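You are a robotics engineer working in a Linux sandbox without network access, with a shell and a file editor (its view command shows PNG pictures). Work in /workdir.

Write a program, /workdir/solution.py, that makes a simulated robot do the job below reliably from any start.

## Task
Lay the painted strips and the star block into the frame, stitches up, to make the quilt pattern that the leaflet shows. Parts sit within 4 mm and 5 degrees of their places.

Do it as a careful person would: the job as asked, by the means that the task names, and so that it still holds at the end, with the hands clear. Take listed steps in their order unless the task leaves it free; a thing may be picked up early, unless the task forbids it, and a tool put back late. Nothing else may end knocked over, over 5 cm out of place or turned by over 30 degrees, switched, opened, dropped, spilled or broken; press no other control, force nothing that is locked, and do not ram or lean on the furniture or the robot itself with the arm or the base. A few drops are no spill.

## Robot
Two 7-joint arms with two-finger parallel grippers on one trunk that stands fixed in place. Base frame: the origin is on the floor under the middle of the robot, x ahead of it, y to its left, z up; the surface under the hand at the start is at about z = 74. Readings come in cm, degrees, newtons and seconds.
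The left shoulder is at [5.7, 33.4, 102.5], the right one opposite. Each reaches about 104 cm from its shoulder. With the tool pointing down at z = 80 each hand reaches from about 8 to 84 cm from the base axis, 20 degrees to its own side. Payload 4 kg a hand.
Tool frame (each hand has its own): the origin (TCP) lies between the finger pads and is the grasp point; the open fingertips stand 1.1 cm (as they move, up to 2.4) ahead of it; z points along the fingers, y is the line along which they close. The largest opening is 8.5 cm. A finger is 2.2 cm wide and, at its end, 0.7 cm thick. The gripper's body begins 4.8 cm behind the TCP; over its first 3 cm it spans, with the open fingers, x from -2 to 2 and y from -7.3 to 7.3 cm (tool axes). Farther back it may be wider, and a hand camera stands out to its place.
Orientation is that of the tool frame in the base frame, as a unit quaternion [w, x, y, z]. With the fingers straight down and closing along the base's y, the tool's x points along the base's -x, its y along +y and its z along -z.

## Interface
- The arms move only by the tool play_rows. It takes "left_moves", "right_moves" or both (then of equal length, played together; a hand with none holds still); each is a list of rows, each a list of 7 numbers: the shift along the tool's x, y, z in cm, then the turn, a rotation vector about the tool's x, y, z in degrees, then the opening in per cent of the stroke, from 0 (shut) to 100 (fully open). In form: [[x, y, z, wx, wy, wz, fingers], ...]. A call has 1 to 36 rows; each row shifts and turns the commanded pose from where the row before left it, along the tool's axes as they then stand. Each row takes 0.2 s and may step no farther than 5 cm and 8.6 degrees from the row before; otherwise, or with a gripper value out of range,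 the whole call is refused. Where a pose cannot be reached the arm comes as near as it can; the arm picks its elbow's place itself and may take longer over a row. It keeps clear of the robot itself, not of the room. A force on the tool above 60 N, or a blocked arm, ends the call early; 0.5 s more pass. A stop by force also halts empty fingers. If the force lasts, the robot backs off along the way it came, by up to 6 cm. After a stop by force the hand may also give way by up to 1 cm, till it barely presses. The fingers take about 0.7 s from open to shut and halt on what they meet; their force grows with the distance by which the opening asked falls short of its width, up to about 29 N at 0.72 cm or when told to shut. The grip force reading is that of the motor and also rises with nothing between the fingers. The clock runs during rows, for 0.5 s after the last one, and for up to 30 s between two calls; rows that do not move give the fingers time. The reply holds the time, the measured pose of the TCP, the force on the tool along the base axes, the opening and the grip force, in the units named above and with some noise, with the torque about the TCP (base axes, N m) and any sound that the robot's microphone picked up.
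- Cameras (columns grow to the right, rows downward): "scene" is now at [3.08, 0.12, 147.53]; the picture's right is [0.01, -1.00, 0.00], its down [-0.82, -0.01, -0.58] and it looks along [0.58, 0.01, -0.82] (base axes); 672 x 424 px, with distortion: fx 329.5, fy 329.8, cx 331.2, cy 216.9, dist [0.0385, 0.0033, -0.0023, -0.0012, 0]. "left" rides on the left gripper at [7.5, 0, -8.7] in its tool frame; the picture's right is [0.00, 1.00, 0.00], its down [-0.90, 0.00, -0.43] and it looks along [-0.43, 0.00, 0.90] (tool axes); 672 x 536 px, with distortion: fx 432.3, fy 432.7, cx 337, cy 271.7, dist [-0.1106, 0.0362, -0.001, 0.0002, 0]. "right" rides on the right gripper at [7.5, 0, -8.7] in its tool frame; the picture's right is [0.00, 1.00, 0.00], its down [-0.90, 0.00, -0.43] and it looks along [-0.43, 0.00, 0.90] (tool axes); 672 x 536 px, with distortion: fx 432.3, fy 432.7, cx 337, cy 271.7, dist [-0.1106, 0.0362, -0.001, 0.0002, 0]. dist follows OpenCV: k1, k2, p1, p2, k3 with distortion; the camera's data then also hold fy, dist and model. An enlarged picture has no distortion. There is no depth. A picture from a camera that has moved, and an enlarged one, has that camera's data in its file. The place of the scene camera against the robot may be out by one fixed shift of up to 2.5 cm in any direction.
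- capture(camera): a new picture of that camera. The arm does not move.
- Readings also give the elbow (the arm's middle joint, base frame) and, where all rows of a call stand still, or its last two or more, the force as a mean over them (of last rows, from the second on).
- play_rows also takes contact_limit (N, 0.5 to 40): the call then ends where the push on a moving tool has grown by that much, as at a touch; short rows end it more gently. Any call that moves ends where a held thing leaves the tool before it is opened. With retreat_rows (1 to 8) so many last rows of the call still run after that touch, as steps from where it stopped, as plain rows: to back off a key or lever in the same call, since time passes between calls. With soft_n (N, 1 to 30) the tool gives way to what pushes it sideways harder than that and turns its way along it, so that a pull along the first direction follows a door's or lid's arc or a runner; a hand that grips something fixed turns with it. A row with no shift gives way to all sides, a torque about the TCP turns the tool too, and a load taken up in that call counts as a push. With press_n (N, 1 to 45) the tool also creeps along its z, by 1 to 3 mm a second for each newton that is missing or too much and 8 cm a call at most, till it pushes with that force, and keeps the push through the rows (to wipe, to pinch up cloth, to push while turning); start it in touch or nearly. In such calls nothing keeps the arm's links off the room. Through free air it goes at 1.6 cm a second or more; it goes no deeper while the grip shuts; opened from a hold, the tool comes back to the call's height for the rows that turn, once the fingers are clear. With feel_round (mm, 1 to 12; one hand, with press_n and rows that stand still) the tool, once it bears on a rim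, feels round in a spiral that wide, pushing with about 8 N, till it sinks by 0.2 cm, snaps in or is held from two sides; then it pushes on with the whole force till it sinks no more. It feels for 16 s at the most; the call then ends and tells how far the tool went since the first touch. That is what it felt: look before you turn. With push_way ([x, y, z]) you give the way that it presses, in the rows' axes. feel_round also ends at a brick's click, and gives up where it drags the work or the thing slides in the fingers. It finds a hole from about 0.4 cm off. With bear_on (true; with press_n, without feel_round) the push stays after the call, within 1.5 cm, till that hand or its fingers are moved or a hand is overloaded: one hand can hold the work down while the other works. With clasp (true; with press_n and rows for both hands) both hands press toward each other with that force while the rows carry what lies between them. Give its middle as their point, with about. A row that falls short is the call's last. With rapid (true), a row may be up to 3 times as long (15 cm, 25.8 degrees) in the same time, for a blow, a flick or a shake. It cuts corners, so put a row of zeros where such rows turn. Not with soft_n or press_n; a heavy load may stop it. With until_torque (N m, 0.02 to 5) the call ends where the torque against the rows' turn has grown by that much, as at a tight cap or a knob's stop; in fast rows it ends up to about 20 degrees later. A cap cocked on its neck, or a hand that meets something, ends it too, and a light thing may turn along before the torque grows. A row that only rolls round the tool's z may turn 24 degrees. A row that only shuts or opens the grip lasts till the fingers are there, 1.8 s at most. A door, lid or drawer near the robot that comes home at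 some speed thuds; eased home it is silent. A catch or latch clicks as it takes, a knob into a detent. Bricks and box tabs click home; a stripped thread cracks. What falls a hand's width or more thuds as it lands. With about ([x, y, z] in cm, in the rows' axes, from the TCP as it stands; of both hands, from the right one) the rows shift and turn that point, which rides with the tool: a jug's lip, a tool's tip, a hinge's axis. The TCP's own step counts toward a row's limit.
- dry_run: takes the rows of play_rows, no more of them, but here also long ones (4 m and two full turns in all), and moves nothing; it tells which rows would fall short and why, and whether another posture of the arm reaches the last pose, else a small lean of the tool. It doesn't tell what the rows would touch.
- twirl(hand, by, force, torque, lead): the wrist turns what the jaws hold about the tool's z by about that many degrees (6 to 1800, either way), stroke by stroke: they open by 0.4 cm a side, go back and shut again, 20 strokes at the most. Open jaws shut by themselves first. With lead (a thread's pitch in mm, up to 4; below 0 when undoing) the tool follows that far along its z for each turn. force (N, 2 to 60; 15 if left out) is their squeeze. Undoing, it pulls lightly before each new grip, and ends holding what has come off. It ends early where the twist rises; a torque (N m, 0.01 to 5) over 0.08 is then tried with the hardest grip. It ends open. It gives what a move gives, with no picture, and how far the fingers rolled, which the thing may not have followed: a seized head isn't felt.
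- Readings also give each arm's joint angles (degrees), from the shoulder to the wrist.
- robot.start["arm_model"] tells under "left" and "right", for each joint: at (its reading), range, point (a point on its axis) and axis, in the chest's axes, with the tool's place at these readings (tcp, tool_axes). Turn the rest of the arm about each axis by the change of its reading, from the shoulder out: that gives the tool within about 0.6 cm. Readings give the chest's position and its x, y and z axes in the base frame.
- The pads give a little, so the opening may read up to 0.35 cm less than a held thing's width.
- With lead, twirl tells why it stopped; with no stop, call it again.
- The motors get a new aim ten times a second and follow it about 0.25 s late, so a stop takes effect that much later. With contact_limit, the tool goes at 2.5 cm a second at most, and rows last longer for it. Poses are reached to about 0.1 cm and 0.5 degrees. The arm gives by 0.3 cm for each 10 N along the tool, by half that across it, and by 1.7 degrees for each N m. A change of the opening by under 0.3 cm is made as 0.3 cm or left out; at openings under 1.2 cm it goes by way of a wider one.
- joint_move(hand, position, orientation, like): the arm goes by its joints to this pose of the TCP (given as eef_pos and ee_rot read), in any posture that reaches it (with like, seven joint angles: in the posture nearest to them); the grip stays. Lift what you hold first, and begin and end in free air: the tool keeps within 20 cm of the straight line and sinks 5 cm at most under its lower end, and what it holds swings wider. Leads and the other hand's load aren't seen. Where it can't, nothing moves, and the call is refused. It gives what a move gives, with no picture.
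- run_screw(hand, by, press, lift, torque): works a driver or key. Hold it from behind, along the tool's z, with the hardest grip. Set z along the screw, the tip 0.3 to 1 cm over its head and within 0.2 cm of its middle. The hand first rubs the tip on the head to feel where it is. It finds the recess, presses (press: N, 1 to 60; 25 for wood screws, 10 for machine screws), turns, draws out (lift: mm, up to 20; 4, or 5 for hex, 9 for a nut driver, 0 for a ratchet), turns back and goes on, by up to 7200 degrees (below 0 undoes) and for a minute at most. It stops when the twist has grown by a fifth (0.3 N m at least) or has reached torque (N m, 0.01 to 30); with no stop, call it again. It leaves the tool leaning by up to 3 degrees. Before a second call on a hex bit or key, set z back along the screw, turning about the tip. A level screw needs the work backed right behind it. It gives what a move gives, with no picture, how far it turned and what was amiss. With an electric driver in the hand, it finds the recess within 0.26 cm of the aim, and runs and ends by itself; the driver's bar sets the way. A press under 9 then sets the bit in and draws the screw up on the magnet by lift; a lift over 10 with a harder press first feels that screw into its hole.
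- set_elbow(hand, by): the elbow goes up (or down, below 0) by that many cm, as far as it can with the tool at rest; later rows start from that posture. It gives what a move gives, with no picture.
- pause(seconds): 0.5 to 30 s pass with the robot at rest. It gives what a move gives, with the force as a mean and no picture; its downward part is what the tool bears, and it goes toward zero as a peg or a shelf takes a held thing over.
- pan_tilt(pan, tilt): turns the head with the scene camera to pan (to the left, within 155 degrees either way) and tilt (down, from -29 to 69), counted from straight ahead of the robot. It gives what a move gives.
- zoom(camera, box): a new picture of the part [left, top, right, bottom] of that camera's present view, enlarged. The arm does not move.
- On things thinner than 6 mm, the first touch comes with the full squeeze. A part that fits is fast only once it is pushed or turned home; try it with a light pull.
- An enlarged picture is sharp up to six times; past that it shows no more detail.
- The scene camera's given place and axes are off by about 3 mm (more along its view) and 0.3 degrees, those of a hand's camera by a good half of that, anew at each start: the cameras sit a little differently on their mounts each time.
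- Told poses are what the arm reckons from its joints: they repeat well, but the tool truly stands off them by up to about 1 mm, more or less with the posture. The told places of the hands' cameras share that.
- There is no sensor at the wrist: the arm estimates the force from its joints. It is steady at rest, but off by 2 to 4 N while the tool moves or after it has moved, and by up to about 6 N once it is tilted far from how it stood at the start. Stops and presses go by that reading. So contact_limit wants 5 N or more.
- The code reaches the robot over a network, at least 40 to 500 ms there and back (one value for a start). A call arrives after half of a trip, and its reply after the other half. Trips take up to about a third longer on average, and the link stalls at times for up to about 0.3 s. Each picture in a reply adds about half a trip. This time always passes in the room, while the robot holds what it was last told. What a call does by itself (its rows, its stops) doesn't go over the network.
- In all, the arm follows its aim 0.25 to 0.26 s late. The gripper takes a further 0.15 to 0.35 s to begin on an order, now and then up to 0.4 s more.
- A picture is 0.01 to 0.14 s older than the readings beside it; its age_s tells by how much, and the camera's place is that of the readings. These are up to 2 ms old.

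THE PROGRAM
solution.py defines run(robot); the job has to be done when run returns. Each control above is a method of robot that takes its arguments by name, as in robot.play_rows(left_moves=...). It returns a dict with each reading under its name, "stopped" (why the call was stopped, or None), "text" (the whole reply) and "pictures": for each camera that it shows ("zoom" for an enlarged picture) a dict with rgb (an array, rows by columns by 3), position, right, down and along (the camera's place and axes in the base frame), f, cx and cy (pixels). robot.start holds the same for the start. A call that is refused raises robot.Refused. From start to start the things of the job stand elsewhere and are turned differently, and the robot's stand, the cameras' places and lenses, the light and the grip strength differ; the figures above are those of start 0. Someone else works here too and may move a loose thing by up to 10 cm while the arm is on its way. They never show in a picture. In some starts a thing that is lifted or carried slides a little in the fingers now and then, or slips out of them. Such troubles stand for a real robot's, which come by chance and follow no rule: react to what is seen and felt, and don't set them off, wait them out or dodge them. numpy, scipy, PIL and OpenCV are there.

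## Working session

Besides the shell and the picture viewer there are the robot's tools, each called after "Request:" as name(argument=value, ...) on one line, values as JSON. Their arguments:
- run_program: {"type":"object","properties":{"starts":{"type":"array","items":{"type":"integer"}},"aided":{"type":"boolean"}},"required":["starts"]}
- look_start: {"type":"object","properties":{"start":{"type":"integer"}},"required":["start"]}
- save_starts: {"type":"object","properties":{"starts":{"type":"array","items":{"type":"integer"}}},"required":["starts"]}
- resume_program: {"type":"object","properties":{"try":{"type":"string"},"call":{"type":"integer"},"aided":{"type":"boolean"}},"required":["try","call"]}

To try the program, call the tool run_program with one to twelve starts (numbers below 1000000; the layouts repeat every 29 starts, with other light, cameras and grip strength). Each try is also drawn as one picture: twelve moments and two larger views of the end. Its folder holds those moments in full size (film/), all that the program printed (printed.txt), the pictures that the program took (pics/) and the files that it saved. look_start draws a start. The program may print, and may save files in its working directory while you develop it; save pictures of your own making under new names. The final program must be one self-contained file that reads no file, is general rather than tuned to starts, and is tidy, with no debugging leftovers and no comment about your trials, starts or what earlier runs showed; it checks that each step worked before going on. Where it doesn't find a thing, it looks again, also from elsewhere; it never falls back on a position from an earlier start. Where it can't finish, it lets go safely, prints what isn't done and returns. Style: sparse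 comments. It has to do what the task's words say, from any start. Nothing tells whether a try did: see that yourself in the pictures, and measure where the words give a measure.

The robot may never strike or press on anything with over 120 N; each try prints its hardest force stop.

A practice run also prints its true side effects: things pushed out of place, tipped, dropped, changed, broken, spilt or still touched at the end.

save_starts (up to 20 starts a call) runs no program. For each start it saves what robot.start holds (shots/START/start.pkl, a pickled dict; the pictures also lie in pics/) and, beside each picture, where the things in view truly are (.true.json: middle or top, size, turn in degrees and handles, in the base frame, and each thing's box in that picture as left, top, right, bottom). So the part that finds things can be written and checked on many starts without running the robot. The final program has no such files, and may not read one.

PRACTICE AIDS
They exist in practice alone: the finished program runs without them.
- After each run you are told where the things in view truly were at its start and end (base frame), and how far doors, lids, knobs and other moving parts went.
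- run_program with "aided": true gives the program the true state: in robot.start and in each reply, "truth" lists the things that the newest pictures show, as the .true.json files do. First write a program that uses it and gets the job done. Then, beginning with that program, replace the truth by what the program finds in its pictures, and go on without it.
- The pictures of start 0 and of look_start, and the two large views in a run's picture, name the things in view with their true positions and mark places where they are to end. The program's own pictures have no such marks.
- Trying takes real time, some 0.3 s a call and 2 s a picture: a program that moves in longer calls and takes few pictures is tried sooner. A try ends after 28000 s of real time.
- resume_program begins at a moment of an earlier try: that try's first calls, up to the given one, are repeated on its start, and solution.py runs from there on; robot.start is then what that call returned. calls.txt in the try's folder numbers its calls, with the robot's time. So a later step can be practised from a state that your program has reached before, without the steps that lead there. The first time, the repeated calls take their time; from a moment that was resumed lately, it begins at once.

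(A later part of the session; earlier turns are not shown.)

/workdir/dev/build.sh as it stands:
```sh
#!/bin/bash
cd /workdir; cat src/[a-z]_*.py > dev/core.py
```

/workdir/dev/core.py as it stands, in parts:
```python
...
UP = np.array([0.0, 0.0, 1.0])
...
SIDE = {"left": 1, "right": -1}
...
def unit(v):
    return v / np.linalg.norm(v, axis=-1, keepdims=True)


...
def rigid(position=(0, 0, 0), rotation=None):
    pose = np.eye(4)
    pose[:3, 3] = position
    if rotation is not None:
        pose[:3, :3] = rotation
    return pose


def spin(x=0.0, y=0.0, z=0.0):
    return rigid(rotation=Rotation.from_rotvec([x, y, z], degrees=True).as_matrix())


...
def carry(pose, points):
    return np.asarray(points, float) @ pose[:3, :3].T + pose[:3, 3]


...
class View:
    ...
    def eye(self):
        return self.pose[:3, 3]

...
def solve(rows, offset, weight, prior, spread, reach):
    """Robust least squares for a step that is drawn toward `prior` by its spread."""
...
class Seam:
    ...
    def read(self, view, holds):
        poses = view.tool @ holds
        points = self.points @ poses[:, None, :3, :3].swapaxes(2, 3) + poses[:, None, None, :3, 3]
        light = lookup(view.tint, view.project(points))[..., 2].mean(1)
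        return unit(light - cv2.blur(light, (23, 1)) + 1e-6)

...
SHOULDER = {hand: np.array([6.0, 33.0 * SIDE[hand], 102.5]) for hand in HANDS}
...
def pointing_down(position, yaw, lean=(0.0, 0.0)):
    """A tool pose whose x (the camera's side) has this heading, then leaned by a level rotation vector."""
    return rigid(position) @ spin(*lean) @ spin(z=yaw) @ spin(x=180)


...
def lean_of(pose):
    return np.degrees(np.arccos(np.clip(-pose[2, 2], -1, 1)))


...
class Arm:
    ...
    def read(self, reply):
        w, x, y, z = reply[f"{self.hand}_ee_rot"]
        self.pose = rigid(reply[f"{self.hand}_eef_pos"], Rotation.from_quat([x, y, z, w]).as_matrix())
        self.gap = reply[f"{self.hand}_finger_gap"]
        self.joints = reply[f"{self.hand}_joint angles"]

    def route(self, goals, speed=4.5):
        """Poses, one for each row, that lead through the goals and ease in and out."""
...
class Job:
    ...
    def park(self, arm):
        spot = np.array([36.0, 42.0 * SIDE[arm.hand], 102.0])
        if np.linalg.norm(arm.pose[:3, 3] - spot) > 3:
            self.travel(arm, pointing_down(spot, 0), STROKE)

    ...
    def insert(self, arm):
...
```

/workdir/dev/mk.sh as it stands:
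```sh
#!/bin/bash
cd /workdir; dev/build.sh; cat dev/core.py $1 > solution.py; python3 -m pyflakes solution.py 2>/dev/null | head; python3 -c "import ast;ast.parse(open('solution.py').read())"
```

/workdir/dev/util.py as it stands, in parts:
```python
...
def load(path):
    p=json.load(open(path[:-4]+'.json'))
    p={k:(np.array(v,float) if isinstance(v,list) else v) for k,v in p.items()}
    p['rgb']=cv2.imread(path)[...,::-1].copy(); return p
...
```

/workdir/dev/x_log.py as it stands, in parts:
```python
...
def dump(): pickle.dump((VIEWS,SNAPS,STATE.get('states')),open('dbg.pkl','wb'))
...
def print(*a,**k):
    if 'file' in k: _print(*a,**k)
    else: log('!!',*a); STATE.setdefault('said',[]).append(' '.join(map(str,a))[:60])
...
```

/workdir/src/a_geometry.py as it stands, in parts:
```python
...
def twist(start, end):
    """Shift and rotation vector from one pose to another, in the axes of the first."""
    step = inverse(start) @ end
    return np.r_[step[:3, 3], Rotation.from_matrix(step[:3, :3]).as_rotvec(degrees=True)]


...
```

```bash
cd /workdir/runs/012_start47; ls; grep -n "" log.txt | sed -n 75,175p | cut -c1-230; sed -n 285,312p calls.txt | cut -c1-260
```

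```text
calls.txt
conf.pkl
dbg.pkl
film
film.png
log.txt
pics
printed.txt
solution.py
75: 264   531   inspected [ 54.98 -14.45  75.77   0.55  -8.26  -3.61] (0.94, True)
76: 264   531 pick short cream strip right G[  0.     0.     2.73 180.     0.     0.  ]
77: 269   543   closed gap 1.76 fit 0.88 [-0.04 -0.03 -0.    0.01  0.   -0.14] 0.76 hold [ -0.02   0.     2.8  180.     0.     0.  ]
78: 274   548   hold 0.88  F [-1.7, 2.9, 1.7]
79: 278   556   slid [-1. -0.] [0.24 0.33 2.06] -> [-0.24  0.43  2.14 -0.12 -3.32 -0.03] stop F [2.3, 0.0, 1.4]
80: 280   560   hold 0.94  F [-0.4, 0.8, 4.3]
81: 280   560   entered True [-0.2   0.38  0.03  0.3   0.18 -0.04] rise 0.03 top 0.05
82: 282   565   slid [-0. -1.] [ 0.12  0.38 -0.01] -> [ 0.1  -0.15  0.02  0.57 -0.11 -0.03] free F [0.8, 4.1, 3.2]
83: 289   575   confirm True short cream strip [0.06 0.08] [ 0.1  -0.05 -0.04] fit 0.97 mark 1.0
84: 289   575 advance long teal strip
85: 293   584    STOP stopped in row 2 (right hand): the arm was blocked (upper arm on something outside); the c [-0.9, -0.5, 0.7] [0.9, 0.6, 0.6]
86: 293   584 !! Setback: the right arm stopped in row 2 (right hand): the arm was blocked (upper arm on something outside); the commanded pose is now the measured one.
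87: 293   584 recover
88: 293   584 advance long teal strip
89: 297   589   inspected [ 66.83 -41.3   76.26  -0.03   0.05  82.23] (0.9, True)
90: 297   589 pick long teal strip right G[  0.     0.     3.08 180.     0.     0.  ]
91: 302   598   closed gap 1.76 fit 0.9 [-0.01 -0.06 -0.   -0.    0.01 -0.05] 0.79 hold [  0.03   0.     3.13 180.     0.     0.  ]
92: 304   600    STOP stopped in row 5 (right hand): the held thing left the tool; the commanded pose is now the [-0.8, 0.0, 0.0] [0.5, 1.0, -1.2]
93: 304   600 !! Setback: the right arm stopped in row 5 (right hand): the held thing left the tool; the commanded pose is now the measured one.
94: 304   600 recover
95: 305   602 advance long teal strip
96: 305   602 hunt long teal strip
97: 308   607    STOP stopped in row 11 (right hand): the arm was blocked (hand on something outside); the comma [-1.5, -0.6, 1.0] [-2.0, 0.9, -2.0]
98: 308   607 !! Setback: the right arm stopped in row 11 (right hand): the arm was blocked (hand on something outside); the commanded pose is now the measured one.
99: 308   607 recover
100: 308   607 survey_again
101: 334   642 advance long teal strip
102: 338   657   inspected [ 66.75 -41.56  76.27   0.85  -9.87  81.4 ] (0.95, True)
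103: 338   657 pick long teal strip right G[  0.     0.     3.08 180.     0.     0.  ]
104: 343   667   closed gap 1.76 fit 0.9 [-0.05 -0.05 -0.01  0.    0.03 -0.15] 0.83 hold [  0.07   0.     3.12 180.     0.     0.  ]
105: 348   674   hold 0.98  F [-1.0, 2.2, 0.8]
106: 351   680   slid [ 1. -0.] [-0.21 -0.36  2.09] -> [ 0.46 -0.42  2.07 -0.24  3.32  0.05] free F [0.1, -2.0, 2.1]
107: 353   684   hold 0.99  F [0.8, -3.3, 1.0]
108: 353   684   entered True [ 0.21 -0.46  0.06  0.5   0.21 -0.07] rise 0.03 top 0.08
109: 355   690   slid [-0.  1.] [ 0.24 -0.33  0.05] -> [ 0.19  0.04  0.07  0.24 -0.41 -0.36] stop F [0.3, 1.8, 1.2]
110: 362   700   confirm True long teal strip [0.02 0.25] [0.14 0.07 0.01] fit 0.97 mark 1.0
111: 362   700 advance short teal strip
112: 367   712   inspected [70.78 18.32 76.25  0.    0.   89.96] (0.9, True)
113: 367   712 pick short teal strip left G[ -0.99   0.     3.08 180.     0.     0.  ]
114: 372   721   closed gap 1.76 fit 0.95 [-0.03 -0.01 -0.01 -0.   -0.02 -0.07] 0.77 hold [  0.95   0.     3.2  180.     0.     0.  ]
115: 377   728   hold 0.95  F [-0.3, -1.4, -0.4]
116: 381   736   slid [-1. -0.] [ 0.3  -0.42  2.39] -> [-0.39 -0.37  2.48 -0.34 -1.15 -0.15] stop F [1.9, 1.4, -0.6]
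117: 383   740   hold 0.96  F [1.5, 0.3, 1.2]
118: 383   740   entered True [-0.33 -0.35  0.07 -0.07  0.27 -0.13] rise 0.03 top 0.10
119: 385   746   slid [0. 1.] [-0.03 -0.38 -0.01] -> [-0.07  0.07 -0.   -0.46  0.23 -0.26] stop F [-0.6, -2.4, -0.6]
120: 391   754   confirm True short teal strip [0.06 0.21] [-0.07  0.09  0.05] fit 0.97 mark 1.0
121: 391   754 advance long orange strip
122: 396   765   inspected [ 81.33 -32.98  76.25   0.     0.   114.85] (0.9, True)
123: 396   765 pick long orange strip right G[  3.4    0.     3.11 180.    10.     0.  ]
124: 401   776   closed gap 1.76 fit 0.93 [ 0.01 -0.07 -0.01 -0.    0.02  0.12] 0.86 hold [ -2.83   0.     3.7  180.    10.     0.  ]
125: 405   785 !! Setback: the right arm fell short.
126: 405   785 recover
127: 406   786 set_down right
128: 412   796 advance long orange strip
129: 414   800 !! Setback: the right arm fell short.
130: 414   800 recover
131: 414   800 advance long orange strip
132: 416   802 !! Setback: the right arm fell short.
133: 416   802 recover
134: 416   802 survey_again
135: 442   836 advance long orange strip
136: 444   845 !! Setback: the right arm fell short.
137: 444   845 recover
138: 444   845 advance long orange strip
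139: 446   847 !! Setback: the right arm fell short.
140: 446   847 recover
141: 446   847 advance long orange strip
142: 448   849 !! Setback: the right arm fell short.
143: 448   849 recover
144: 448   849 survey_again
145: 474   883 advance long orange strip
146: 476   892 !! Setback: the right arm fell short.
147: 476   892 recover
148: 476   892 advance long orange strip
149: 478   894 !! Setback: the right arm fell short.
150: 478   894 recover
151: 479   897 !! Not done: long orange strip, short orange strip, long brown strip, short brown strip, long white strip, short white strip, star block not in place.
285 569.9 s play_rows
286 572.1 s play_rows
287 572.4 s capture
288 575.0 s play_rows
289 575.2 s capture
290 580.4 s play_rows
291 581.5 s play_rows
292 581.7 s capture
293 583.6 s play_rows
294 584.7 s play_rows
295 584.9 s capture
296 588.7 s play_rows
297 588.9 s capture
298 592.9 s play_rows
299 593.1 s capture
300 594.3 s play_rows
301 596.4 s play_rows
302 598.1 s play_rows
303 598.3 s capture
304 600.2 s play_rows
305 601.5 s play_rows
306 603.4 s play_rows
307 603.5 s capture
308 606.6 s play_rows
309 611.2 s play_rows
310 613.9 s play_rows
311 614.1 s capture
312 616.2 s play_rows
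```

```bash
cd /workdir; python3 - <<'E'
import pickle,numpy as np
np.set_printoptions(suppress=True,precision=2,linewidth=200)
s=pickle.load(open('shots/0/start.pkl','rb'))
print(s.keys())
import pprint
pprint.pprint(s['arm_model'],width=200)
print(s['text'][:1500])
E
cat shots/0/pics/000_scene.true.json | head -c 3000; ls runs/012_start47/pics | head
```

```text
dict_keys(['stopped', 'text', 'time_s', 'left_eef_pos', 'left_ee_rot', 'left_wrist_force', 'left_wrist_torque', 'left_finger_gap', 'left_grasp_force', 'left_joint angles', 'left_elbow', 'right_eef_pos', 'right_ee_rot', 'right_wrist_force', 'right_wrist_torque', 'right_finger_gap', 'right_grasp_force', 'right_joint angles', 'right_elbow', 'chest position', 'chest axes', 'head pan, tilt', 'pictures', 'arm_model'])
{'left': {'at': [-34.79, 29.88, -54.19, 88.6, 24.81, 74.3, 157.42],
          'axis': [[0.0, 0.0, -1.0], [-0.5706, 0.8212, 0.0], [0.4091, 0.2843, 0.8671], [0.2436, 0.8817, -0.404], [0.8891, -0.3695, -0.2702], [0.3837, 0.9234, 0.0], [0.0004, -0.0001, -1.0]],
          'point': [[6.0, 33.0, -12.84], [5.69, 33.44, 0.0], [13.94, 39.95, 18.24], [22.39, 45.36, 36.74], [40.76, 37.1, 31.37], [50.18, 33.17, 28.51], [50.18, 33.15, 11.76]],
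          'range': [[-175.0, 175.0], [-126.0, 126.0], [-175.0, 175.0], [2.0, 145.0], [-175.0, 175.0], [-117.0, 117.0], [-175.0, 175.0]],
          'slides': [False, False, False, False, False, False, False],
          'tcp': [50.18, 33.15, -2.44],
          'tool_axes': [[-1.0, -0.0002, -0.0004], [-0.0002, 1.0, -0.0001], [0.0004, -0.0001, -1.0]]},
 'right': {'at': [1.07, 18.02, -35.29, 80.03, 10.31, 85.09, 143.95],
           'axis': [[0.0, 0.0, 1.0], [-0.0187, 0.9998, 0.0], [-0.3094, -0.0058, -0.9509], [-0.5646, 0.8058, 0.1788], [-0.8072, -0.5843, 0.0842], [-0.5863, 0.8101, 0.0004], [-0.0009, -0.0011, 1.0]],
           'point': [[6.0, -33.0, -12.84], [6.01, -33.54, 0.0], [12.53, -34.05, 20.01], [18.68, -33.42, 40.13], [35.14, -20.73, 38.48], [43.68, -14.52, 37.59], [43.69, -14.49, 20.85]],
           'range': [[-175.0, 175.0], [-126.0, 126.0], [-175.0, 175.0], [2.0, 145.0], [-175.0, 175.0], [-117.0, 117.0], [-175.0, 175.0]],
           'slides': [False, False, False, False, False, False, False],
           'tcp': [43.7, -14.47, 6.64],
           'tool_axes': [[-1.0, 0.0026, -0.0009], [0.0026, 1.0, 0.0011], [0.0009, 0.0011, -1.0]]}}
time_s: 0.0
left_eef_pos: [50.2, 33.13, 100.04]
left_ee_rot: [0.0, 0.0, 1.0, 0.0]
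left_wrist_force: [0.0, 0.0, 0.0]
left_wrist_torque: [0.0, 0.0, 0.0]
left_finger_gap: 8.53
left_grasp_force: 0.1
left_joint angles: [-34.8, 29.9, -54.2, 88.6, 24.8, 74.3, 157.4]
left_elbow: [22.4, 45.4, 139.19]
right_eef_pos: [43.7, -14.48, 109.12]
right_ee_rot: [0.0, 0.002, 1.0, 0.001]
right_wrist_force: [0.0, 0.0, 0.0]
right_wrist_torque: [0.0, 0.0, 0.0]
right_finger_gap: 8.53
right_grasp_force: 0.2
right_joint angles: [1.1, 18.0, -35.3, 80.0, 10.3, 85.1, 144.0]
right_elbow: [18.69, -33.41, 142.61]
chest position: [-0.01, -0.0, 102.49]
chest axes: [[1.0, 0.0, 0.0], [0.0, 1.0, 0.0], [0.0, 0.0, 1.0]]
head pan, tilt: [0.8, 54.7]
{"time_s": 0.0, "things": [{"name": "short white strip", "centre": [35.7, 15.6, 75.7], "size": [3.6, 1.8, 3.4], "yaw": -58.0, "tilt": 0, "foot_top_z": [74.0, 77.4], "box": [257, 267, 277, 286]}, {"name": "long white strip", "centre": [74.2, 0.5, 76.6], "size": [5.4, 1.8, 3.4], "yaw": 33.0, "tilt": 0, "foot_top_z": [74.9, 78.3], "box": [328, 145, 343, 166]}, {"name": "short brown strip", "centre": [77.4, 25.2, 76.6], "size": [5.4, 1.8, 3.4], "yaw": 8.0, "tilt": 0, "foot_top_z": [74.9, 78.3], "box": [248, 135, 256, 157]}, {"name": "short orange strip", "centre": [55.8, -16.5, 76.2], "size": [7.2, 1.8, 2.7], "yaw": 124.0, "tilt": 0, "foot_top_z": [74.9, 77.6], "box": [385, 196, 412, 218]}, {"name": "long brown strip", "centre": [56.4, 23.6, 76.6], "size": [7.2, 1.8, 3.4], "yaw": -82.0, "tilt": 0, "foot_top_z": [74.9, 78.3], "box": [231, 194, 261, 210]}, {"name": "long orange strip", "centre": [77.6, -30.8, 76.2], "size": [9.0, 1.8, 2.7], "yaw": 171.0, "tilt": 0, "foot_top_z": [74.9, 77.6], "box": [435, 135, 444, 163]}, {"name": "short teal strip", "centre": [74.5, 15.0, 76.2], "size": [9.0, 1.8, 2.7], "yaw": 34.0, "tilt": 0, "foot_top_z": [74.9, 77.6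], "box": [276, 141, 296, 168]}, {"name": "short cream strip", "centre": [44.3, -35.8, 75.7], "size": [10.8, 1.8, 2.0], "yaw": 160.0, "tilt": 7, "foot_top_z": [74.0, 77.4], "box": [474, 227, 492, 270]}, {"name": "long teal strip", "centre": [55.2, -34.2, 76.2], "size": [10.8, 1.8, 2.7], "yaw": -90.0, "tilt": 0, "foot_top_z": [74.9, 77.6], "box": [445, 204, 491, 216]}, {"name": "long cream strip", "centre": [60.8, 32.5, 75.9], "size": [12.6, 1.8, 2.0], "yaw": -90.0, "tilt": 0, "foot_top_z": [74.9, 76.9], "box": [192, 185, 241, 195]}, {"name": "short green strip", "centre": [66.4, -33.3, 75.9], "size": [12.6, 1.8, 2.0], "yaw": -90.0, "tilt": 0, "foot_top_z": [74.9, 76.9], "box": [431, 173, 480, 183]}, {"name": "short yellow strip", "centre": [44.0, 18.0, 74.9], "size": [14.4, 1.8, 1.3], "yaw": -88.0, "tilt": 90, "foot_top_z": [74.0, 75.8], "box": [232, 242, 292, 251]}, {"name": "long green strip", "centre": [36.9, -21.0, 75.0], "size": [14.4, 1.8, 2.0], "yaw": -52.0, "tilt": 0, "foot_top_z": [74.0, 76.0], "box": [400, 255, 451, 297]}, {"name": "long yellow strip", "centre": [67.5, 33.9, 75.5], "size": [16.2, 1.8, 1.3], "yaw": -117.0, "tilt": 0, "foot_top_z": [74.9, 76.2], "box": [192, 159, 243, 186]}, {"name": "short blue strip", "centre": [60.3, -36.2, 75.5], "size": [16.2, 1.8, 1.3], "yaw": 98.0, "tilt": 0, "foot_top_z": [74.9, 76.2], "box": [439, 190, 501, 203]}, {"name": "long blue strip", "centre": [40.2, 32.7, 74.6], "size": [18.0, 1.8, 1.3], "yaw": 87.0, "tilt": 0, "foot_top_z": [74.0, 75.3], "box": [159, 253, 238, 267]}]}000_left.json
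000_left.png
000_right.json
000_right.png
000_scene.json
000_scene.png
005_scene.json
005_scene.png
007_left.json
007_left.png
```

View /workdir/runs/012_start47/film.png

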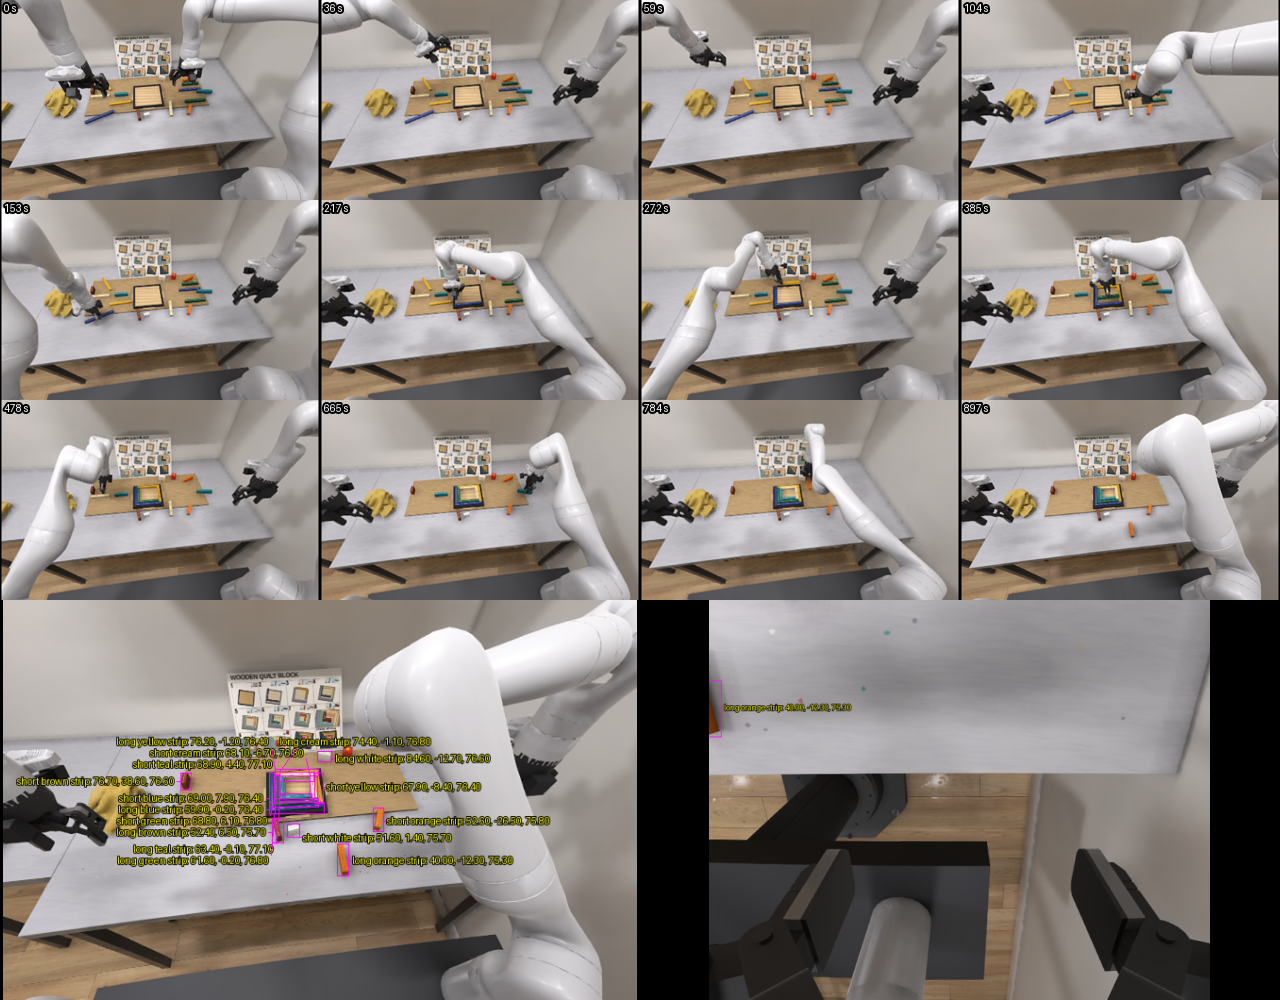

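```bash
cd /workdir/runs/012_start47; ls film; head -8 log.txt | cut -c1-250; cat printed.txt | head -20; python3 - <<'E'
import pickle,numpy as np,sys
sys.path.insert(0,'/workdir/dev')
from core import *
np.set_printoptions(suppress=True,precision=1,linewidth=200)
V,S,st=pickle.load(open('dbg.pkl','rb'))
for n,s in st.items():
    print(n,[ (h,a['joints']) for h,a in s['arms'].items()], s['arms']['right']['pose'][:3,3])
E
```

```text
00_0s.png
01_36s.png
02_59s.png
03_104s.png
04_153s.png
05_217s.png
06_272s.png
07_385s.png
08_478s.png
09_665s.png
10_784s.png
11_897s.png
  17    47 frame left [68.08 -0.37 75.82  0.    0.   -0.07] [-0.09 -0.03  0.49 -0.   -0.    0.  ]
  44    98 frame right [68.06 -0.4  75.79  0.    0.    0.13] [-0.05  0.16 -0.08 -0.04  0.    0.  ]
  56   115 standing [([106.0, 1.0, 91.0], [6.0, 22.0, 22.0]), ([68.0, 58.0, 75.0], [9.0, 10.0, 6.0])] missing []
  56   115 advance long blue strip
  61   144   inspected [ 54.09  30.76  75.27  -8.19   3.17 110.49] (0.93, True)
  61   144 pick long blue strip left G[  0.     0.     2.38 180.     0.     0.  ]
  66   154   closed gap 1.76 fit 0.88 [-0.08 -0.03 -0.    0.01  0.    0.01] 0.84 hold [  0.08   0.     2.48 180.     0.     0.  ]
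  71   165   hold 0.99 MOVED [-0.    0.09] -0.0 F [0.5, 0.7, 0.5]
laid 10 real 1050 cpu 45 ['the right arm stopped in row 2 (right hand): the ar', 'the right arm stopped in row 5 (right hand): the he', 'the right arm stopped in row 11 (right hand): the a', 'the right arm fell short.', 'the right arm fell short.']
56 [('left', [-36.1, 3.6, -20.5, 108.1, 1.6, 68.4, 14.7]), ('right', [-15.0, -6.0, -1.5, 124.1, -9.8, 37.2, 20.0])] [ 42.1 -38.4 101.6]
85 [('left', [18.0, 62.8, -15.7, 26.8, 3.0, 83.7, 4.9]), ('right', [-16.7, 2.6, 0.1, 108.9, -0.1, 68.1, 16.9])] [ 36.1 -41.9 102. ]
114 [('left', [-20.2, 2.9, -3.3, 109.3, -0.1, 67.7, 16.8]), ('right', [-17.0, 51.0, -40.0, 83.8, -17.0, 33.4, 63.4])] [66.6 -8.2 90.8]
143 [('left', [52.2, 33.8, 23.1, 109.7, -6.4, -3.3, 2.8]), ('right', [-28.1, 2.8, -11.2, 109.2, 0.1, 67.7, 16.9])] [ 35.8 -42.  101.8]
172 [('left', [15.0, 35.8, -10.8, 91.8, -1.8, 21.5, -25.0]), ('right', [-28.1, 2.8, -11.2, 109.2, 0.1, 67.7, 16.9])] [ 35.8 -42.  101.8]
201 [('left', [-22.7, 3.2, -5.4, 108.5, -0.1, 68.4, 17.0]), ('right', [18.1, 61.3, -10.9, 29.4, -1.7, 82.3, 6.4])] [71.1 -1.9 92.6]
229 [('left', [-22.7, 3.2, -5.4, 108.5, -0.1, 68.4, 17.0]), ('right', [7.3, 37.0, -21.9, 91.9, 15.1, 22.0, -38.4])] [65.1 -5.8 91.7]
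259 [('left', [51.1, 33.6, 22.2, 109.5, 2.2, -3.3, -5.1]), ('right', [-44.0, 3.8, -28.8, 108.5, 1.9, 67.9, 14.5])] [ 36.  -41.9 101.9]
289 [('left', [0.7, 1.7, 18.5, 110.2, -0.8, 67.5, 17.9]), ('right', [41.6, 58.2, -13.1, 45.0, 44.0, 77.9, -53.9])] [65.1  5.  91.8]
293 [('left', [0.7, 1.7, 18.5, 110.2, -0.8, 67.5, 17.9]), ('right', [-61.2, 50.9, -52.8, 125.0, 168.4, 19.5, -96.2])] [ 59.5 -42.   85.8]
305 [('left', [0.7, 1.7, 18.5, 110.2, -0.8, 67.5, 17.9]), ('right', [5.9, 53.7, 31.0, 63.7, 153.6, -69.3, -74.2])] [ 66.9 -41.3  84.7]
334 [('left', [-30.6, 3.4, -14.3, 108.2, 1.0, 68.5, 16.1]), ('right', [84.1, 22.9, 124.1, 125.5, 135.7, -54.2, -118.8])] [ 42.1 -38.4 101.8]
362 [('left', [-30.6, 3.4, -14.3, 108.2, 1.0, 68.5, 16.1]), ('right', [32.0, 64.8, 55.3, 30.6, 118.5, -92.1, -158.5])] [71.  -1.9 92.7]
391 [('left', [51.2, 58.6, 14.8, 43.9, 19.8, 73.2, -44.6]), ('right', [60.9, 21.1, 101.3, 111.2, 158.4, -74.0, -133.2])] [ 35.8 -41.8 101.8]
412 [('left', [3.6, 2.4, 21.6, 109.4, -1.0, 68.4, 18.0]), ('right', [67.9, 75.1, 94.7, 99.5, 110.7, -100.3, -147.0])] [ 43.8 -12.4  82.7]
414 [('left', [3.6, 2.4, 21.6, 109.4, -1.0, 68.4, 18.0]), ('right', [67.7, 87.1, 114.7, 106.6, 104.1, -117.3, -175.5])] [ 42.1 -13.7  84.8]
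442 [('left', [-28.5, 3.4, -11.8, 108.3, 0.3, 68.3, 16.6]), ('right', [51.5, 54.2, 132.1, 125.4, 116.8, -95.8, -91.8])] [ 42.  -38.4 101.7]
444 [('left', [-28.5, 3.4, -11.8, 108.3, 0.3, 68.3, 16.6]), ('right', [62.3, 82.6, 131.4, 122.0, 112.8, -117.4, -175.2])] [ 40.4 -22.3  91.6]
446 [('left', [-28.5, 3.4, -11.8, 108.3, 0.3, 68.3, 16.6]), ('right', [62.3, 82.6, 131.4, 122.0, 112.8, -117.4, -175.2])] [ 40.4 -22.3  91.6]
474 [('left', [-66.9, 6.7, -54.8, 107.6, 6.1, 68.3, 10.0]), ('right', [52.6, 53.2, 131.3, 125.4, 116.9, -94.1, -92.5])] [ 42.1 -38.4 101.6]
476 [('left', [-66.9, 6.7, -54.8, 107.6, 6.1, 68.3, 10.0]), ('right', [62.2, 82.4, 131.6, 121.8, 112.5, -117.4, -175.4])] [ 40.7 -22.2  91.9]
```

```bash
cd /workdir/dev; cat > kin.py <<'E'
import pickle,numpy as np
from core import *
np.set_printoptions(suppress=True,precision=1,linewidth=200)
M=pickle.load(open('/workdir/shots/0/start.pkl','rb'))['arm_model']
def fk(hand,q):
    m=M[hand]; T=rigid((0,0,102.49)); pts=[]; axes=[]
    for k in range(7):
        p,a=np.array(m['point'][k]),unit(np.array(m['axis'][k]))
        pts.append(carry(T,p)); axes.append(T[:3,:3]@a)
        T=T@rigid(p)@spin(*a*(q[k]-m['at'][k]))@rigid(-p)
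    R=Rotation.from_matrix(np.array(m['tool_axes']).T).as_matrix()
    return T@rigid(m['tcp'],R),np.array(pts),np.array(axes)
def swivel(hand,q):
    T,p,a=fk(hand,q); u=unit(p[5]-SHOULDER[hand]); e=p[3]-SHOULDER[hand]; e=e-u*(e@u)
    up=unit(UP-u*u[2]); return np.degrees(np.arctan2(SIDE[hand]*e@np.cross(up,u),e@up))
def follow(hand,q,poses,w=None):
    q=np.array(q,float); out=[]
    rng=np.array(M[hand]['range'])
    for P in poses:
        for _ in range(4):
            T,p,a=fk(hand,q)
            J=np.vstack([np.cross(a,T[:3,3]-p).T/100,a.T])
            e=np.r_[(P[:3,3]-T[:3,3])/100,Rotation.from_matrix(P[:3,:3]@T[:3,:3].T).as_rotvec()]
            q=np.clip(q+np.degrees(J.T@np.linalg.solve(J@J.T+1e-4*np.eye(6),e)),rng[:,0],rng[:,1])
        out.append(q.copy())
    return np.array(out)
if __name__=='__main__':
  for r in ('47','41','30'):
    V,S,st=pickle.load(open('/workdir/runs/012_start%s/dbg.pkl'%r,'rb'))
    print(r,list(st.values())[0]['frame'][:3,3])
    for n,s in st.items():
        a=s['arms']['right']; T,p,_=fk('right',a['joints'])
        print(n,np.array(a['joints']),'tcp',T[:3,3],'el',p[3],'wr',p[5],'sw %.0f lean %.0f'%(swivel('right',a['joints']),lean_of(T)))
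E
./build.sh; python3 kin.py | cut -c1-170
```

```text
47 [68.1 -0.4 75.8]
56 [-15.   -6.   -1.5 124.1  -9.8  37.2  20. ] tcp [ 42.1 -38.3 101.6] el [  1.6 -32.4 144.3] wr [ 28.7 -38.2 129.5] sw 1 lean 26
85 [-16.7   2.6   0.1 108.9  -0.1  68.1  16.9] tcp [ 36.1 -41.9 102. ] el [  7.7 -34.1 144.5] wr [ 35.9 -41.9 133. ] sw 1 lean 0
114 [-17.   51.  -40.   83.8 -17.   33.4  63.4] tcp [66.6 -8.2 90.9] el [ 36.8 -43.1 129.3] wr [ 59.5 -28.5 113.1] sw 32 lean 44
143 [-28.1   2.8 -11.2 109.2   0.1  67.7  16.9] tcp [ 35.8 -42.  101.8] el [  7.4 -34.4 144.5] wr [ 35.6 -42.1 132.8] sw 2 lean 1
172 [-28.1   2.8 -11.2 109.2   0.1  67.7  16.9] tcp [ 35.8 -42.  101.8] el [  7.4 -34.4 144.5] wr [ 35.6 -42.1 132.8] sw 2 lean 1
201 [ 18.1  61.3 -10.9  29.4  -1.7  82.3   6.4] tcp [71.1 -1.9 92.7] el [ 41.2 -22.1 122.8] wr [ 69.8  -9.  122.8] sw 14 lean 13
229 [  7.3  37.  -21.9  91.9  15.1  22.  -38.4] tcp [65.2 -5.7 91.8] el [ 31.  -30.4 136.2] wr [ 51.7 -15.3 118. ] sw 15 lean 32
259 [-44.    3.8 -28.8 108.5   1.9  67.9  14.5] tcp [ 35.9 -41.8 101.9] el [  7.4 -35.2 144.5] wr [ 35.8 -41.8 132.8] sw 3 lean 0
289 [ 41.6  58.2 -13.1  45.   44.   77.9 -53.9] tcp [65.1  5.  91.9] el [ 33.1  -9.7 124.8] wr [ 51.9  14.6 118.2] sw 14 lean 32
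293 [-61.2  50.9 -52.8 125.  168.4  19.5 -96.2] tcp [ 59.4 -42.   85.8] el [ 20.9 -61.7 129.4] wr [ 37.  -47.7 106.3] sw 39 lean 48
305 [  5.9  53.7  31.   63.7 153.6 -69.3 -74.2] tcp [ 66.9 -41.3  84.7] el [ 40.  -30.1 127.1] wr [ 67.  -41.4 115.6] sw -24 lean 0
334 [  84.1   22.9  124.1  125.5  135.7  -54.2 -118.8] tcp [ 42.1 -38.4 101.7] el [  9.2 -16.4 141. ] wr [ 28.6 -38.3 129.6] sw -33 lean 26
362 [  32.    64.8   55.3   30.6  118.5  -92.1 -158.5] tcp [71.1 -1.9 92.6] el [ 38.9 -13.4 119.9] wr [ 69.9  -9.1 122.7] sw -49 lean 14
391 [  60.9   21.1  101.3  111.2  158.4  -74.  -133.2] tcp [ 35.8 -41.8 101.8] el [ 14.8 -19.9 141.5] wr [ 35.7 -41.7 132.7] sw -31 lean 0
412 [  67.9   75.1   94.7   99.5  110.7 -100.3 -147. ] tcp [ 43.8 -12.4  82.7] el [ 22.5   4.4 112.7] wr [ 49.1 -12.4 113.2] sw -83 lean 10
414 [  67.7   87.1  114.7  106.6  104.1 -117.3 -175.5] tcp [ 42.1 -13.6  84.8] el [ 23.3   5.4 104. ] wr [ 45.2 -14.  115.6] sw -106 lean 6
442 [ 51.5  54.2 132.1 125.4 116.8 -95.8 -91.8] tcp [ 42.  -38.4 101.7] el [ 28.7  -7.1 126.7] wr [ 28.6 -38.4 129.6] sw -83 lean 26
444 [  62.3   82.6  131.4  122.   112.8 -117.4 -175.2] tcp [ 40.4 -22.2  91.6] el [ 26.8   3.3 107.4] wr [ 36.2 -22.8 122.3] sw -114 lean 8
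446 [  62.3   82.6  131.4  122.   112.8 -117.4 -175.2] tcp [ 40.4 -22.2  91.6] el [ 26.8   3.3 107.4] wr [ 36.2 -22.8 122.3] sw -114 lean 8
474 [ 52.6  53.2 131.3 125.4 116.9 -94.1 -92.5] tcp [ 42.2 -38.3 101.7] el [ 27.9  -7.  127.3] wr [ 28.7 -38.3 129.5] sw -81 lean 26
476 [  62.2   82.4  131.6  121.8  112.5 -117.4 -175.4] tcp [ 40.6 -22.2  91.9] el [ 26.9   3.2 107.6] wr [ 36.2 -22.9 122.5] sw -114 lean 8
41 [63.  -0.4 75.8]
56 [-19.3 -13.7  -1.8 129.8 -12.   39.7  24.9] tcp [ 36.9 -38.3 101.7] el [ -3.6 -30.2 143.4] wr [ 23.5 -38.2 129.5] sw 0 lean 26
85 [-20.2   3.   -3.4 108.6   0.3  68.3  16.8] tcp [ 36.1 -42.1 102. ] el [  7.8 -34.3 144.5] wr [ 36.  -42.  132.9] sw 1 lean 0
118 [ 33.6  54.   11.6  42.9  -6.9  78.5 -26.1] tcp [65.7 -0.4 92.8] el [ 34.7 -14.6 127.1] wr [ 62.6  -0.5 123.6] sw -7 lean 6
134 [  3.4   1.9  20.7 109.2  -0.5  68.8  17.4] tcp [ 35.9 -41.8 102.3] el [  7.6 -33.5 144.5] wr [ 35.8 -41.7 133.3] sw 0 lean 0
162 [  3.4   1.9  20.7 109.2  -0.5  68.8  17.4] tcp [ 35.9 -41.8 102.3] el [  7.6 -33.5 144.5] wr [ 35.8 -41.7 133.3] sw 0 lean 0
192 [  3.4   1.9  20.7 109.2  -0.5  68.8  17.4] tcp [ 35.9 -41.8 102.3] el [  7.6 -33.5 144.5] wr [ 35.8 -41.7 133.3] sw 0 lean 0
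222 [ 16.1  59.    1.3  37.3 -24.4  84.9  44.4] tcp [67.2 -3.  92.2] el [ 40.8 -23.5 124.2] wr [ 70.8 -14.6 120.7] sw 2 lean 23
251 [ 24.9  29.7   2.  102.3 -23.6  17.8  -7.6] tcp [60.  -5.8 91.8] el [ 25.2 -24.7 139. ] wr [ 46.5 -15.2 118. ] sw 0 lean 32
267 [ -0.3   2.4  17.5 109.   -0.7  68.6  18.1] tcp [ 36.  -42.1 102.1] el [  7.9 -33.6 144.5] wr [ 36.  -42.  133.1] sw -0 lean 0
296 [ -0.3   2.4  17.5 109.   -0.7  68.6  18.1] tcp [ 36.  -42.1 102.1] el [  7.9 -33.6 144.5] wr [ 36.  -42.  133.1] sw -0 lean 0
323 [-47.7   4.2 -32.8 107.9   2.6  68.2  14.1] tcp [ 36.1 -42.1 102.1] el [  7.4 -35.5 144.5] wr [ 35.9 -41.9 133. ] sw 4 lean 0
351 [-47.7   4.2 -32.8 107.9   2.6  68.2  14.1] tcp [ 36.1 -42.1 102.1] el [  7.4 -35.5 144.5] wr [ 35.9 -41.9 133. ] sw 4 lean 0
380 [  4.4  64.6 -46.6  36.2  18.3  83.9  29. ] tcp [67.2 -3.1 92.3] el [ 43.8 -30.8 121. ] wr [ 70.8 -14.8 120.7] sw 45 lean 23
396 [-50.7   4.4 -36.  108.1   2.7  68.4  13.9] tcp [ 35.8 -41.9 102. ] el [  7.3 -35.6 144.5] wr [ 35.8 -41.9 132.9] sw 4 lean 0
425 [-50.7   4.4 -36.  108.1   2.7  68.4  13.9] tcp [ 35.8 -41.9 102. ] el [  7.3 -35.6 144.5] wr [ 35.8 -41.9 132.9] sw 4 lean 0
454 [ 18.9  28.3 -12.1 113.5  10.8  -0.2  27. ] tcp [56.2 -3.  91.3] el [ 24.9 -27.1 139.6] wr [ 40.5 -14.7 115.3] sw 7 lean 39
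460 [-49.9  62.5 -48.1  87.   -8.7  59.7 110.8] tcp [ 54.2 -30.6  85.8] el [ 29.3 -61.9 122.3] wr [ 54.6 -54.9 104.9] sw 42 lean 52
489 [ 60.6  53.   26.3  58.6  11.9  66.3 -44.6] tcp [59.9  5.2 91.8] el [ 23.1  -3.9 127.6] wr [ 46.6  14.7 118. ] sw -20 lean 32
516 [  1.7  68.8 -65.4  36.6  36.   86.2  23.2] tcp [67.1 -2.9 92.2] el [ 45.  -32.8 118.2] wr [ 70.6 -14.7 120.6] sw 63 lean 23
544 [-83.7  16.  -81.3 107.3  16.7  70.8  -2.9] tcp [ 36.  -41.9 102.1] el [  6.1 -44.1 143.1] wr [ 35.8 -41.9 133. ] sw 22 lean 0
572 [ -8.6  40.6 -55.2 112.2  95.4  26.1 -47. ] tcp [56.2 -2.9 91.2] el [ 32.6 -37.8 134.8] wr [ 40.6 -14.5 115.3] sw 35 lean 39
602 [-84.1  27.5 -94.1 107.7  28.6  76.1 -17.9] tcp [ 35.8 -42.1 102. ] el [  6.7 -51.9 140.1] wr [ 35.7 -42.  132.9] sw 38 lean 0
633 [   4.9   33.   -49.1  127.5   67.9   38.7 -104.9] tcp [ 38.  -12.3  83.5] el [ 28.5 -31.8 138. ] wr [ 29.7 -12.4 113.4] sw 27 lean 16
653 [ -1.7  50.2 -58.6 103.   50.8  57.5 -77.8] tcp [43.1 -8.3 82.5] el [ 37.9 -34.8 129.8] wr [ 43.1  -8.5 113.5] sw 43 lean 0
30 [58.1  4.6 75.8]
56 [  2.1 -23.2   3.  134.4   0.7  43.5   1. ] tcp [ 32.  -33.4 101.8] el [-10.5 -34.1 141.2] wr [ 18.8 -33.6 129.8] sw 3 lean 25
86 [ -0.1   2.6  18.1 109.1  -1.3  68.5  18.3] tcp [ 36.1 -42.  102. ] el [  8.1 -33.6 144.5] wr [ 36.  -42.2 132.9] sw -0 lean 0
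115 [ 25.8  28.2  -8.8 105.7   9.1  14.8 -45.5] tcp [55.  -0.9 91.7] el [ 24.1 -24.9 139.6] wr [ 41.8 -10.4 118. ] sw 6 lean 32
145 [-26.2   3.5  -9.5 108.3   0.4  68.3  17. ] tcp [ 36.2 -42.1 101.9] el [  8.  -34.6 144.5] wr [ 36.2 -42.2 132.8] sw 2 lean 0
152 [-26.2   3.5  -9.5 108.3   0.4  68.3  17. ] tcp [ 36.2 -42.1 101.9] el [  8.  -34.6 144.5] wr [ 36.2 -42.2 132.8] sw 2 lean 0
184 [-26.2   3.5  -9.5 108.3   0.4  68.3  17. ] tcp [ 36.2 -42.1 101.9] el [  8.  -34.6 144.5] wr [ 36.2 -42.2 132.8] sw 2 lean 0
213 [  7.6  58.4 -40.3  48.9  11.3  74.7  25.1] tcp [62.3  1.9 92.2] el [ 41.4 -29.  124.9] wr [ 65.9  -9.7 120.7] sw 37 lean 23
241 [ 17.4  29.6 -20.7 105.5  30.7  16.1 -64.3] tcp [55.1 -0.8 91.8] el [ 25.8 -27.4 139.2] wr [ 41.8 -10.5 118. ] sw 12 lean 32
270 [-54.4   5.  -39.8 107.5   3.2  68.9  13.3] tcp [ 35.9 -42.1 102.1] el [  7.3 -36.1 144.4] wr [ 36.  -42.2 133. ] sw 5 lean 0
302 [ 44.1  56.4 -30.1  53.9  56.4  84.8 -70. ] tcp [55.1 10.  91.9] el [ 31.5  -9.2 126. ] wr [ 41.9  19.4 118.2] sw 27 lean 32
331 [  1.7  68.1 -72.4  48.1  41.7  81.1  11.7] tcp [62.2  2.  92.2] el [ 44.8 -32.8 118.7] wr [ 66.   -9.7 120.6] sw 67 lean 23
360 [-83.5  26.1 -91.3 107.2  26.7  75.  -15.1] tcp [ 36.1 -42.1 101.8] el [  6.9 -51.  140.6] wr [ 36.1 -42.3 132.8] sw 36 lean 0
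389 [  9.3  32.6 -39.9 114.8  95.8  20.2 -60.3] tcp [51.3  1.9 91.3] el [ 28.1 -30.1 138.2] wr [ 35.9  -9.8 115.5] sw 22 lean 39
404 [ -0.9  81.3 -54.2  48.2  23.8 114.3 139.5] tcp [ 45.2 -15.4  81.7] el [ 47.5 -34.5 109.4] wr [ 70.5 -15.4  99.5] sw 55 lean 55
406 [  9.5  75.1 -18.2  39.   -0.7 117.8 157. ] tcp [ 48.1 -15.4  83.4] el [ 46.2 -26.9 113.5] wr [ 73.  -15.5 101.8] sw 20 lean 54
408 [  8.9  74.9 -20.3  39.3   0.9 117.4 156.1] tcp [ 48.2 -15.4  83.6] el [ 46.2 -27.3 113.7] wr [ 73.  -15.5 102.2] sw 22 lean 53
437 [-23.  -23.8 -11.4 134.2 -13.9  44.8  19. ] tcp [ 32.  -33.3 101.8] el [-10.  -26.8 140.9] wr [ 18.7 -33.4 129.7] sw -10 lean 26
466 [ 75.9  60.2  55.   56.4 -15.   71.6 -34.9] tcp [55.  10.  91.8] el [ 15.7   2.5 123. ] wr [ 41.7  19.5 118.1] sw -46 lean 32
494 [ 51.4   2.9  72.5 110.4  -3.1  68.6  22.2] tcp [ 35.9 -41.9 102.1] el [  8.5 -31.5 144.5] wr [ 35.8 -41.9 133.1] sw -4 lean 0
522 [ 51.4   2.9  72.5 110.4  -3.1  68.6  22.2] tcp [ 35.9 -41.9 102.1] el [  8.5 -31.5 144.5] wr [ 35.8 -41.9 133.1] sw -4 lean 0
549 [ 51.4   2.9  72.5 110.4  -3.1  68.6  22.2] tcp [ 35.9 -41.9 102.1] el [  8.5 -31.5 144.5] wr [ 35.8 -41.9 133.1] sw -4 lean 0
566 [ 12.1  72.3  -8.6  47.5  -7.9 113.3 161.7] tcp [ 45.6 -15.4  82.4] el [ 45.3 -25.1 115.4] wr [ 71.  -15.4 100.1] sw 11 lean 55
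568 [  8.9  74.5 -20.   39.7   0.3 117.5 156.4] tcp [ 48.1 -15.4  83.9] el [ 46.1 -27.3 113.9] wr [ 72.9 -15.5 102.4] sw 22 lean 53
570 [  9.   74.6 -19.9  39.2   0.3 117.9 156.4] tcp [ 48.2 -15.4  84. ] el [ 46.1 -27.2 113.9] wr [ 73.  -15.5 102.5] sw 22 lean 53
599 [-23.3 -23.6 -11.6 134.1 -13.8  44.8  19.5] tcp [ 32.1 -33.4 101.8] el [ -9.8 -26.8 141. ] wr [ 18.8 -33.5 129.7] sw -10 lean 25
627 [ 76.2  60.   55.1  56.9 -15.   71.2 -34.9] tcp [54.9 10.1 91.8] el [ 15.5   2.5 123.1] wr [ 41.6  19.4 118.1] sw -46 lean 32
```

```bash
cd /workdir/dev; cat > x_elb.py <<'E'

import pickle
def run(robot):
    np.set_printoptions(suppress=True,precision=1,linewidth=200)
    rec=[]; L=open('log.txt','w',buffering=1)
    job=Job(robot)
    for a in job.arms.values(): job.park(a)
    arm=job.arms['right']
    def go(goal):
        poses=[arm.pose]+arm.route([goal]); 
        for i in range(1,len(poses),8):
            part=[arm.pose]+poses[i:i+8]; q0=arm.joints
            rep=robot.play_rows(right_moves=[[*map(float,twist(a,b)),100.0] for a,b in zip(poses[i-1:],poses[i:i+8])]); arm.read(rep)
            rec.append((q0,poses[i:i+8],arm.joints,rep['right_elbow']))
            print(np.array(arm.joints),rep['right_elbow'],rep['time_s'],rep['stopped'],file=L)
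    def elbow(by):
        p=arm.pose; rep=robot.set_elbow(hand='right',by=by); arm.read(rep)
        print('set_elbow',by,np.array(arm.joints),rep['right_elbow'],rep['time_s'],(twist(p,arm.pose)*10).round()/10,rep['stopped'],rep['text'][:200].replace('\n','|'),file=L)
    go(pointing_down((55,-10,95),0,(30,0))); elbow(20); elbow(20)
    go(pointing_down((55,-10,95),90,(-30,0))); elbow(3); elbow(20)
    go(pointing_down((42,-15,92),0,(-25,-10))); elbow(20)
    go(pointing_down((42,-15,92),0,(25,-10))); elbow(20)
    go(pointing_down((70,0,92),-60,(25,0))); elbow(20)
    r=robot.dry_run(right_moves=[[0,0,-5,0,0,0,100],[0,0,0,0,60,0,100]]); print({k:v for k,v in r.items() if k!='pictures'},file=L)
    go(pointing_down((50,-15,100),0,(10,-20)))
    go(pointing_down((50,-15,100),0,(10,-60)))
    go(pointing_down((50,-15,100),0,(-10,-60)))
    go(pointing_down((50,-15,100),0,(-10,-20)))
    go(pointing_down((45,-25,102),0))
    elbow(20)
    p=arm.pose; x,y,z,w=Rotation.from_matrix(p[:3,:3]).as_quat()
    rep=robot.joint_move(hand='right',position=p[:3,3].tolist(),orientation=[w,x,y,z],like=[0,10,0,108,0,68,17]); arm.read(rep)
    print('joint_move',np.array(arm.joints),rep['right_elbow'],rep['time_s'],twist(p,arm.pose),rep['text'][:300].replace('\n','|'),file=L)
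    pickle.dump(rec,open('rec.pkl','wb'))
E
cd ..; dev/mk.sh dev/x_elb.py
```

```text
(no output)
```

Request:
run_program(starts=[0])

```text
start 0: the program ran to its end; ended at 74 s after 28 calls; force stops 0; side effects: none; picture: runs/013_start0/film.png
truly, at the start (base frame, cm): short white strip middle [35.7, 15.6, 75.7], turned -58.0 degrees; long white strip middle [74.2, 0.5, 76.6], turned 33.0 degrees; short brown strip middle [77.4, 25.2, 76.6], turned 8.0 degrees; short orange strip middle [55.8, -16.5, 76.2], turned 124.0 degrees; long brown strip middle [56.4, 23.6, 76.6], turned -82.0 degrees; long orange strip middle [77.6, -30.8, 76.2], turned 171.0 degrees; short teal strip middle [74.5, 15.0, 76.2], turned 34.0 degrees; short cream strip middle [44.3, -35.8, 75.7], turned 160.0 degrees; long teal strip middle [55.2, -34.2, 76.2], turned -90.0 degrees; long cream strip middle [60.8, 32.5, 75.9], turned -90.0 degrees; short green strip middle [66.4, -33.3, 75.9], turned -90.0 degrees; short yellow strip middle [44.0, 18.0, 74.9], turned -88.0 degrees; long green strip middle [36.9, -21.0, 75.0], turned -52.0 degrees; long yellow strip middle [67.5, 33.9, 75.5], turned -117.0 degrees; short blue strip middle [60.3, -36.2, 75.5], turned 98.0 degrees; long blue strip middle [40.2, 32.7, 74.6], turned 87.0 degrees
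truly, at the end (base frame, cm): short white strip middle [35.7, 15.6, 75.7], turned -58.0 degrees; long white strip middle [74.2, 0.5, 76.6], turned 33.0 degrees; short brown strip middle [77.4, 25.2, 76.6], turned 8.0 degrees; short orange strip middle [55.8, -16.5, 76.2], turned 124.0 degrees; long brown strip middle [56.4, 23.6, 76.6], turned -82.0 degrees; long orange strip middle [77.6, -30.8, 76.2], turned 171.0 degrees; short teal strip middle [74.5, 15.0, 76.2], turned 34.0 degrees; short cream strip middle [44.3, -35.8, 75.7], turned 160.0 degrees; long teal strip middle [55.2, -34.2, 76.2], turned -90.0 degrees; long cream strip middle [60.8, 32.5, 75.9], turned -90.0 degrees; short green strip middle [66.4, -33.3, 75.9], turned -90.0 degrees; short yellow strip middle [44.0, 18.0, 74.9], turned -88.0 degrees; long green strip middle [36.9, -21.0, 75.0], turned -52.0 degrees; long yellow strip middle [67.5, 33.9, 75.5], turned -117.0 degrees; short blue strip middle [60.3, -36.2, 75.5], turned 98.0 degrees; long blue strip middle [40.2, 32.7, 74.6], turned 87.0 degrees
```

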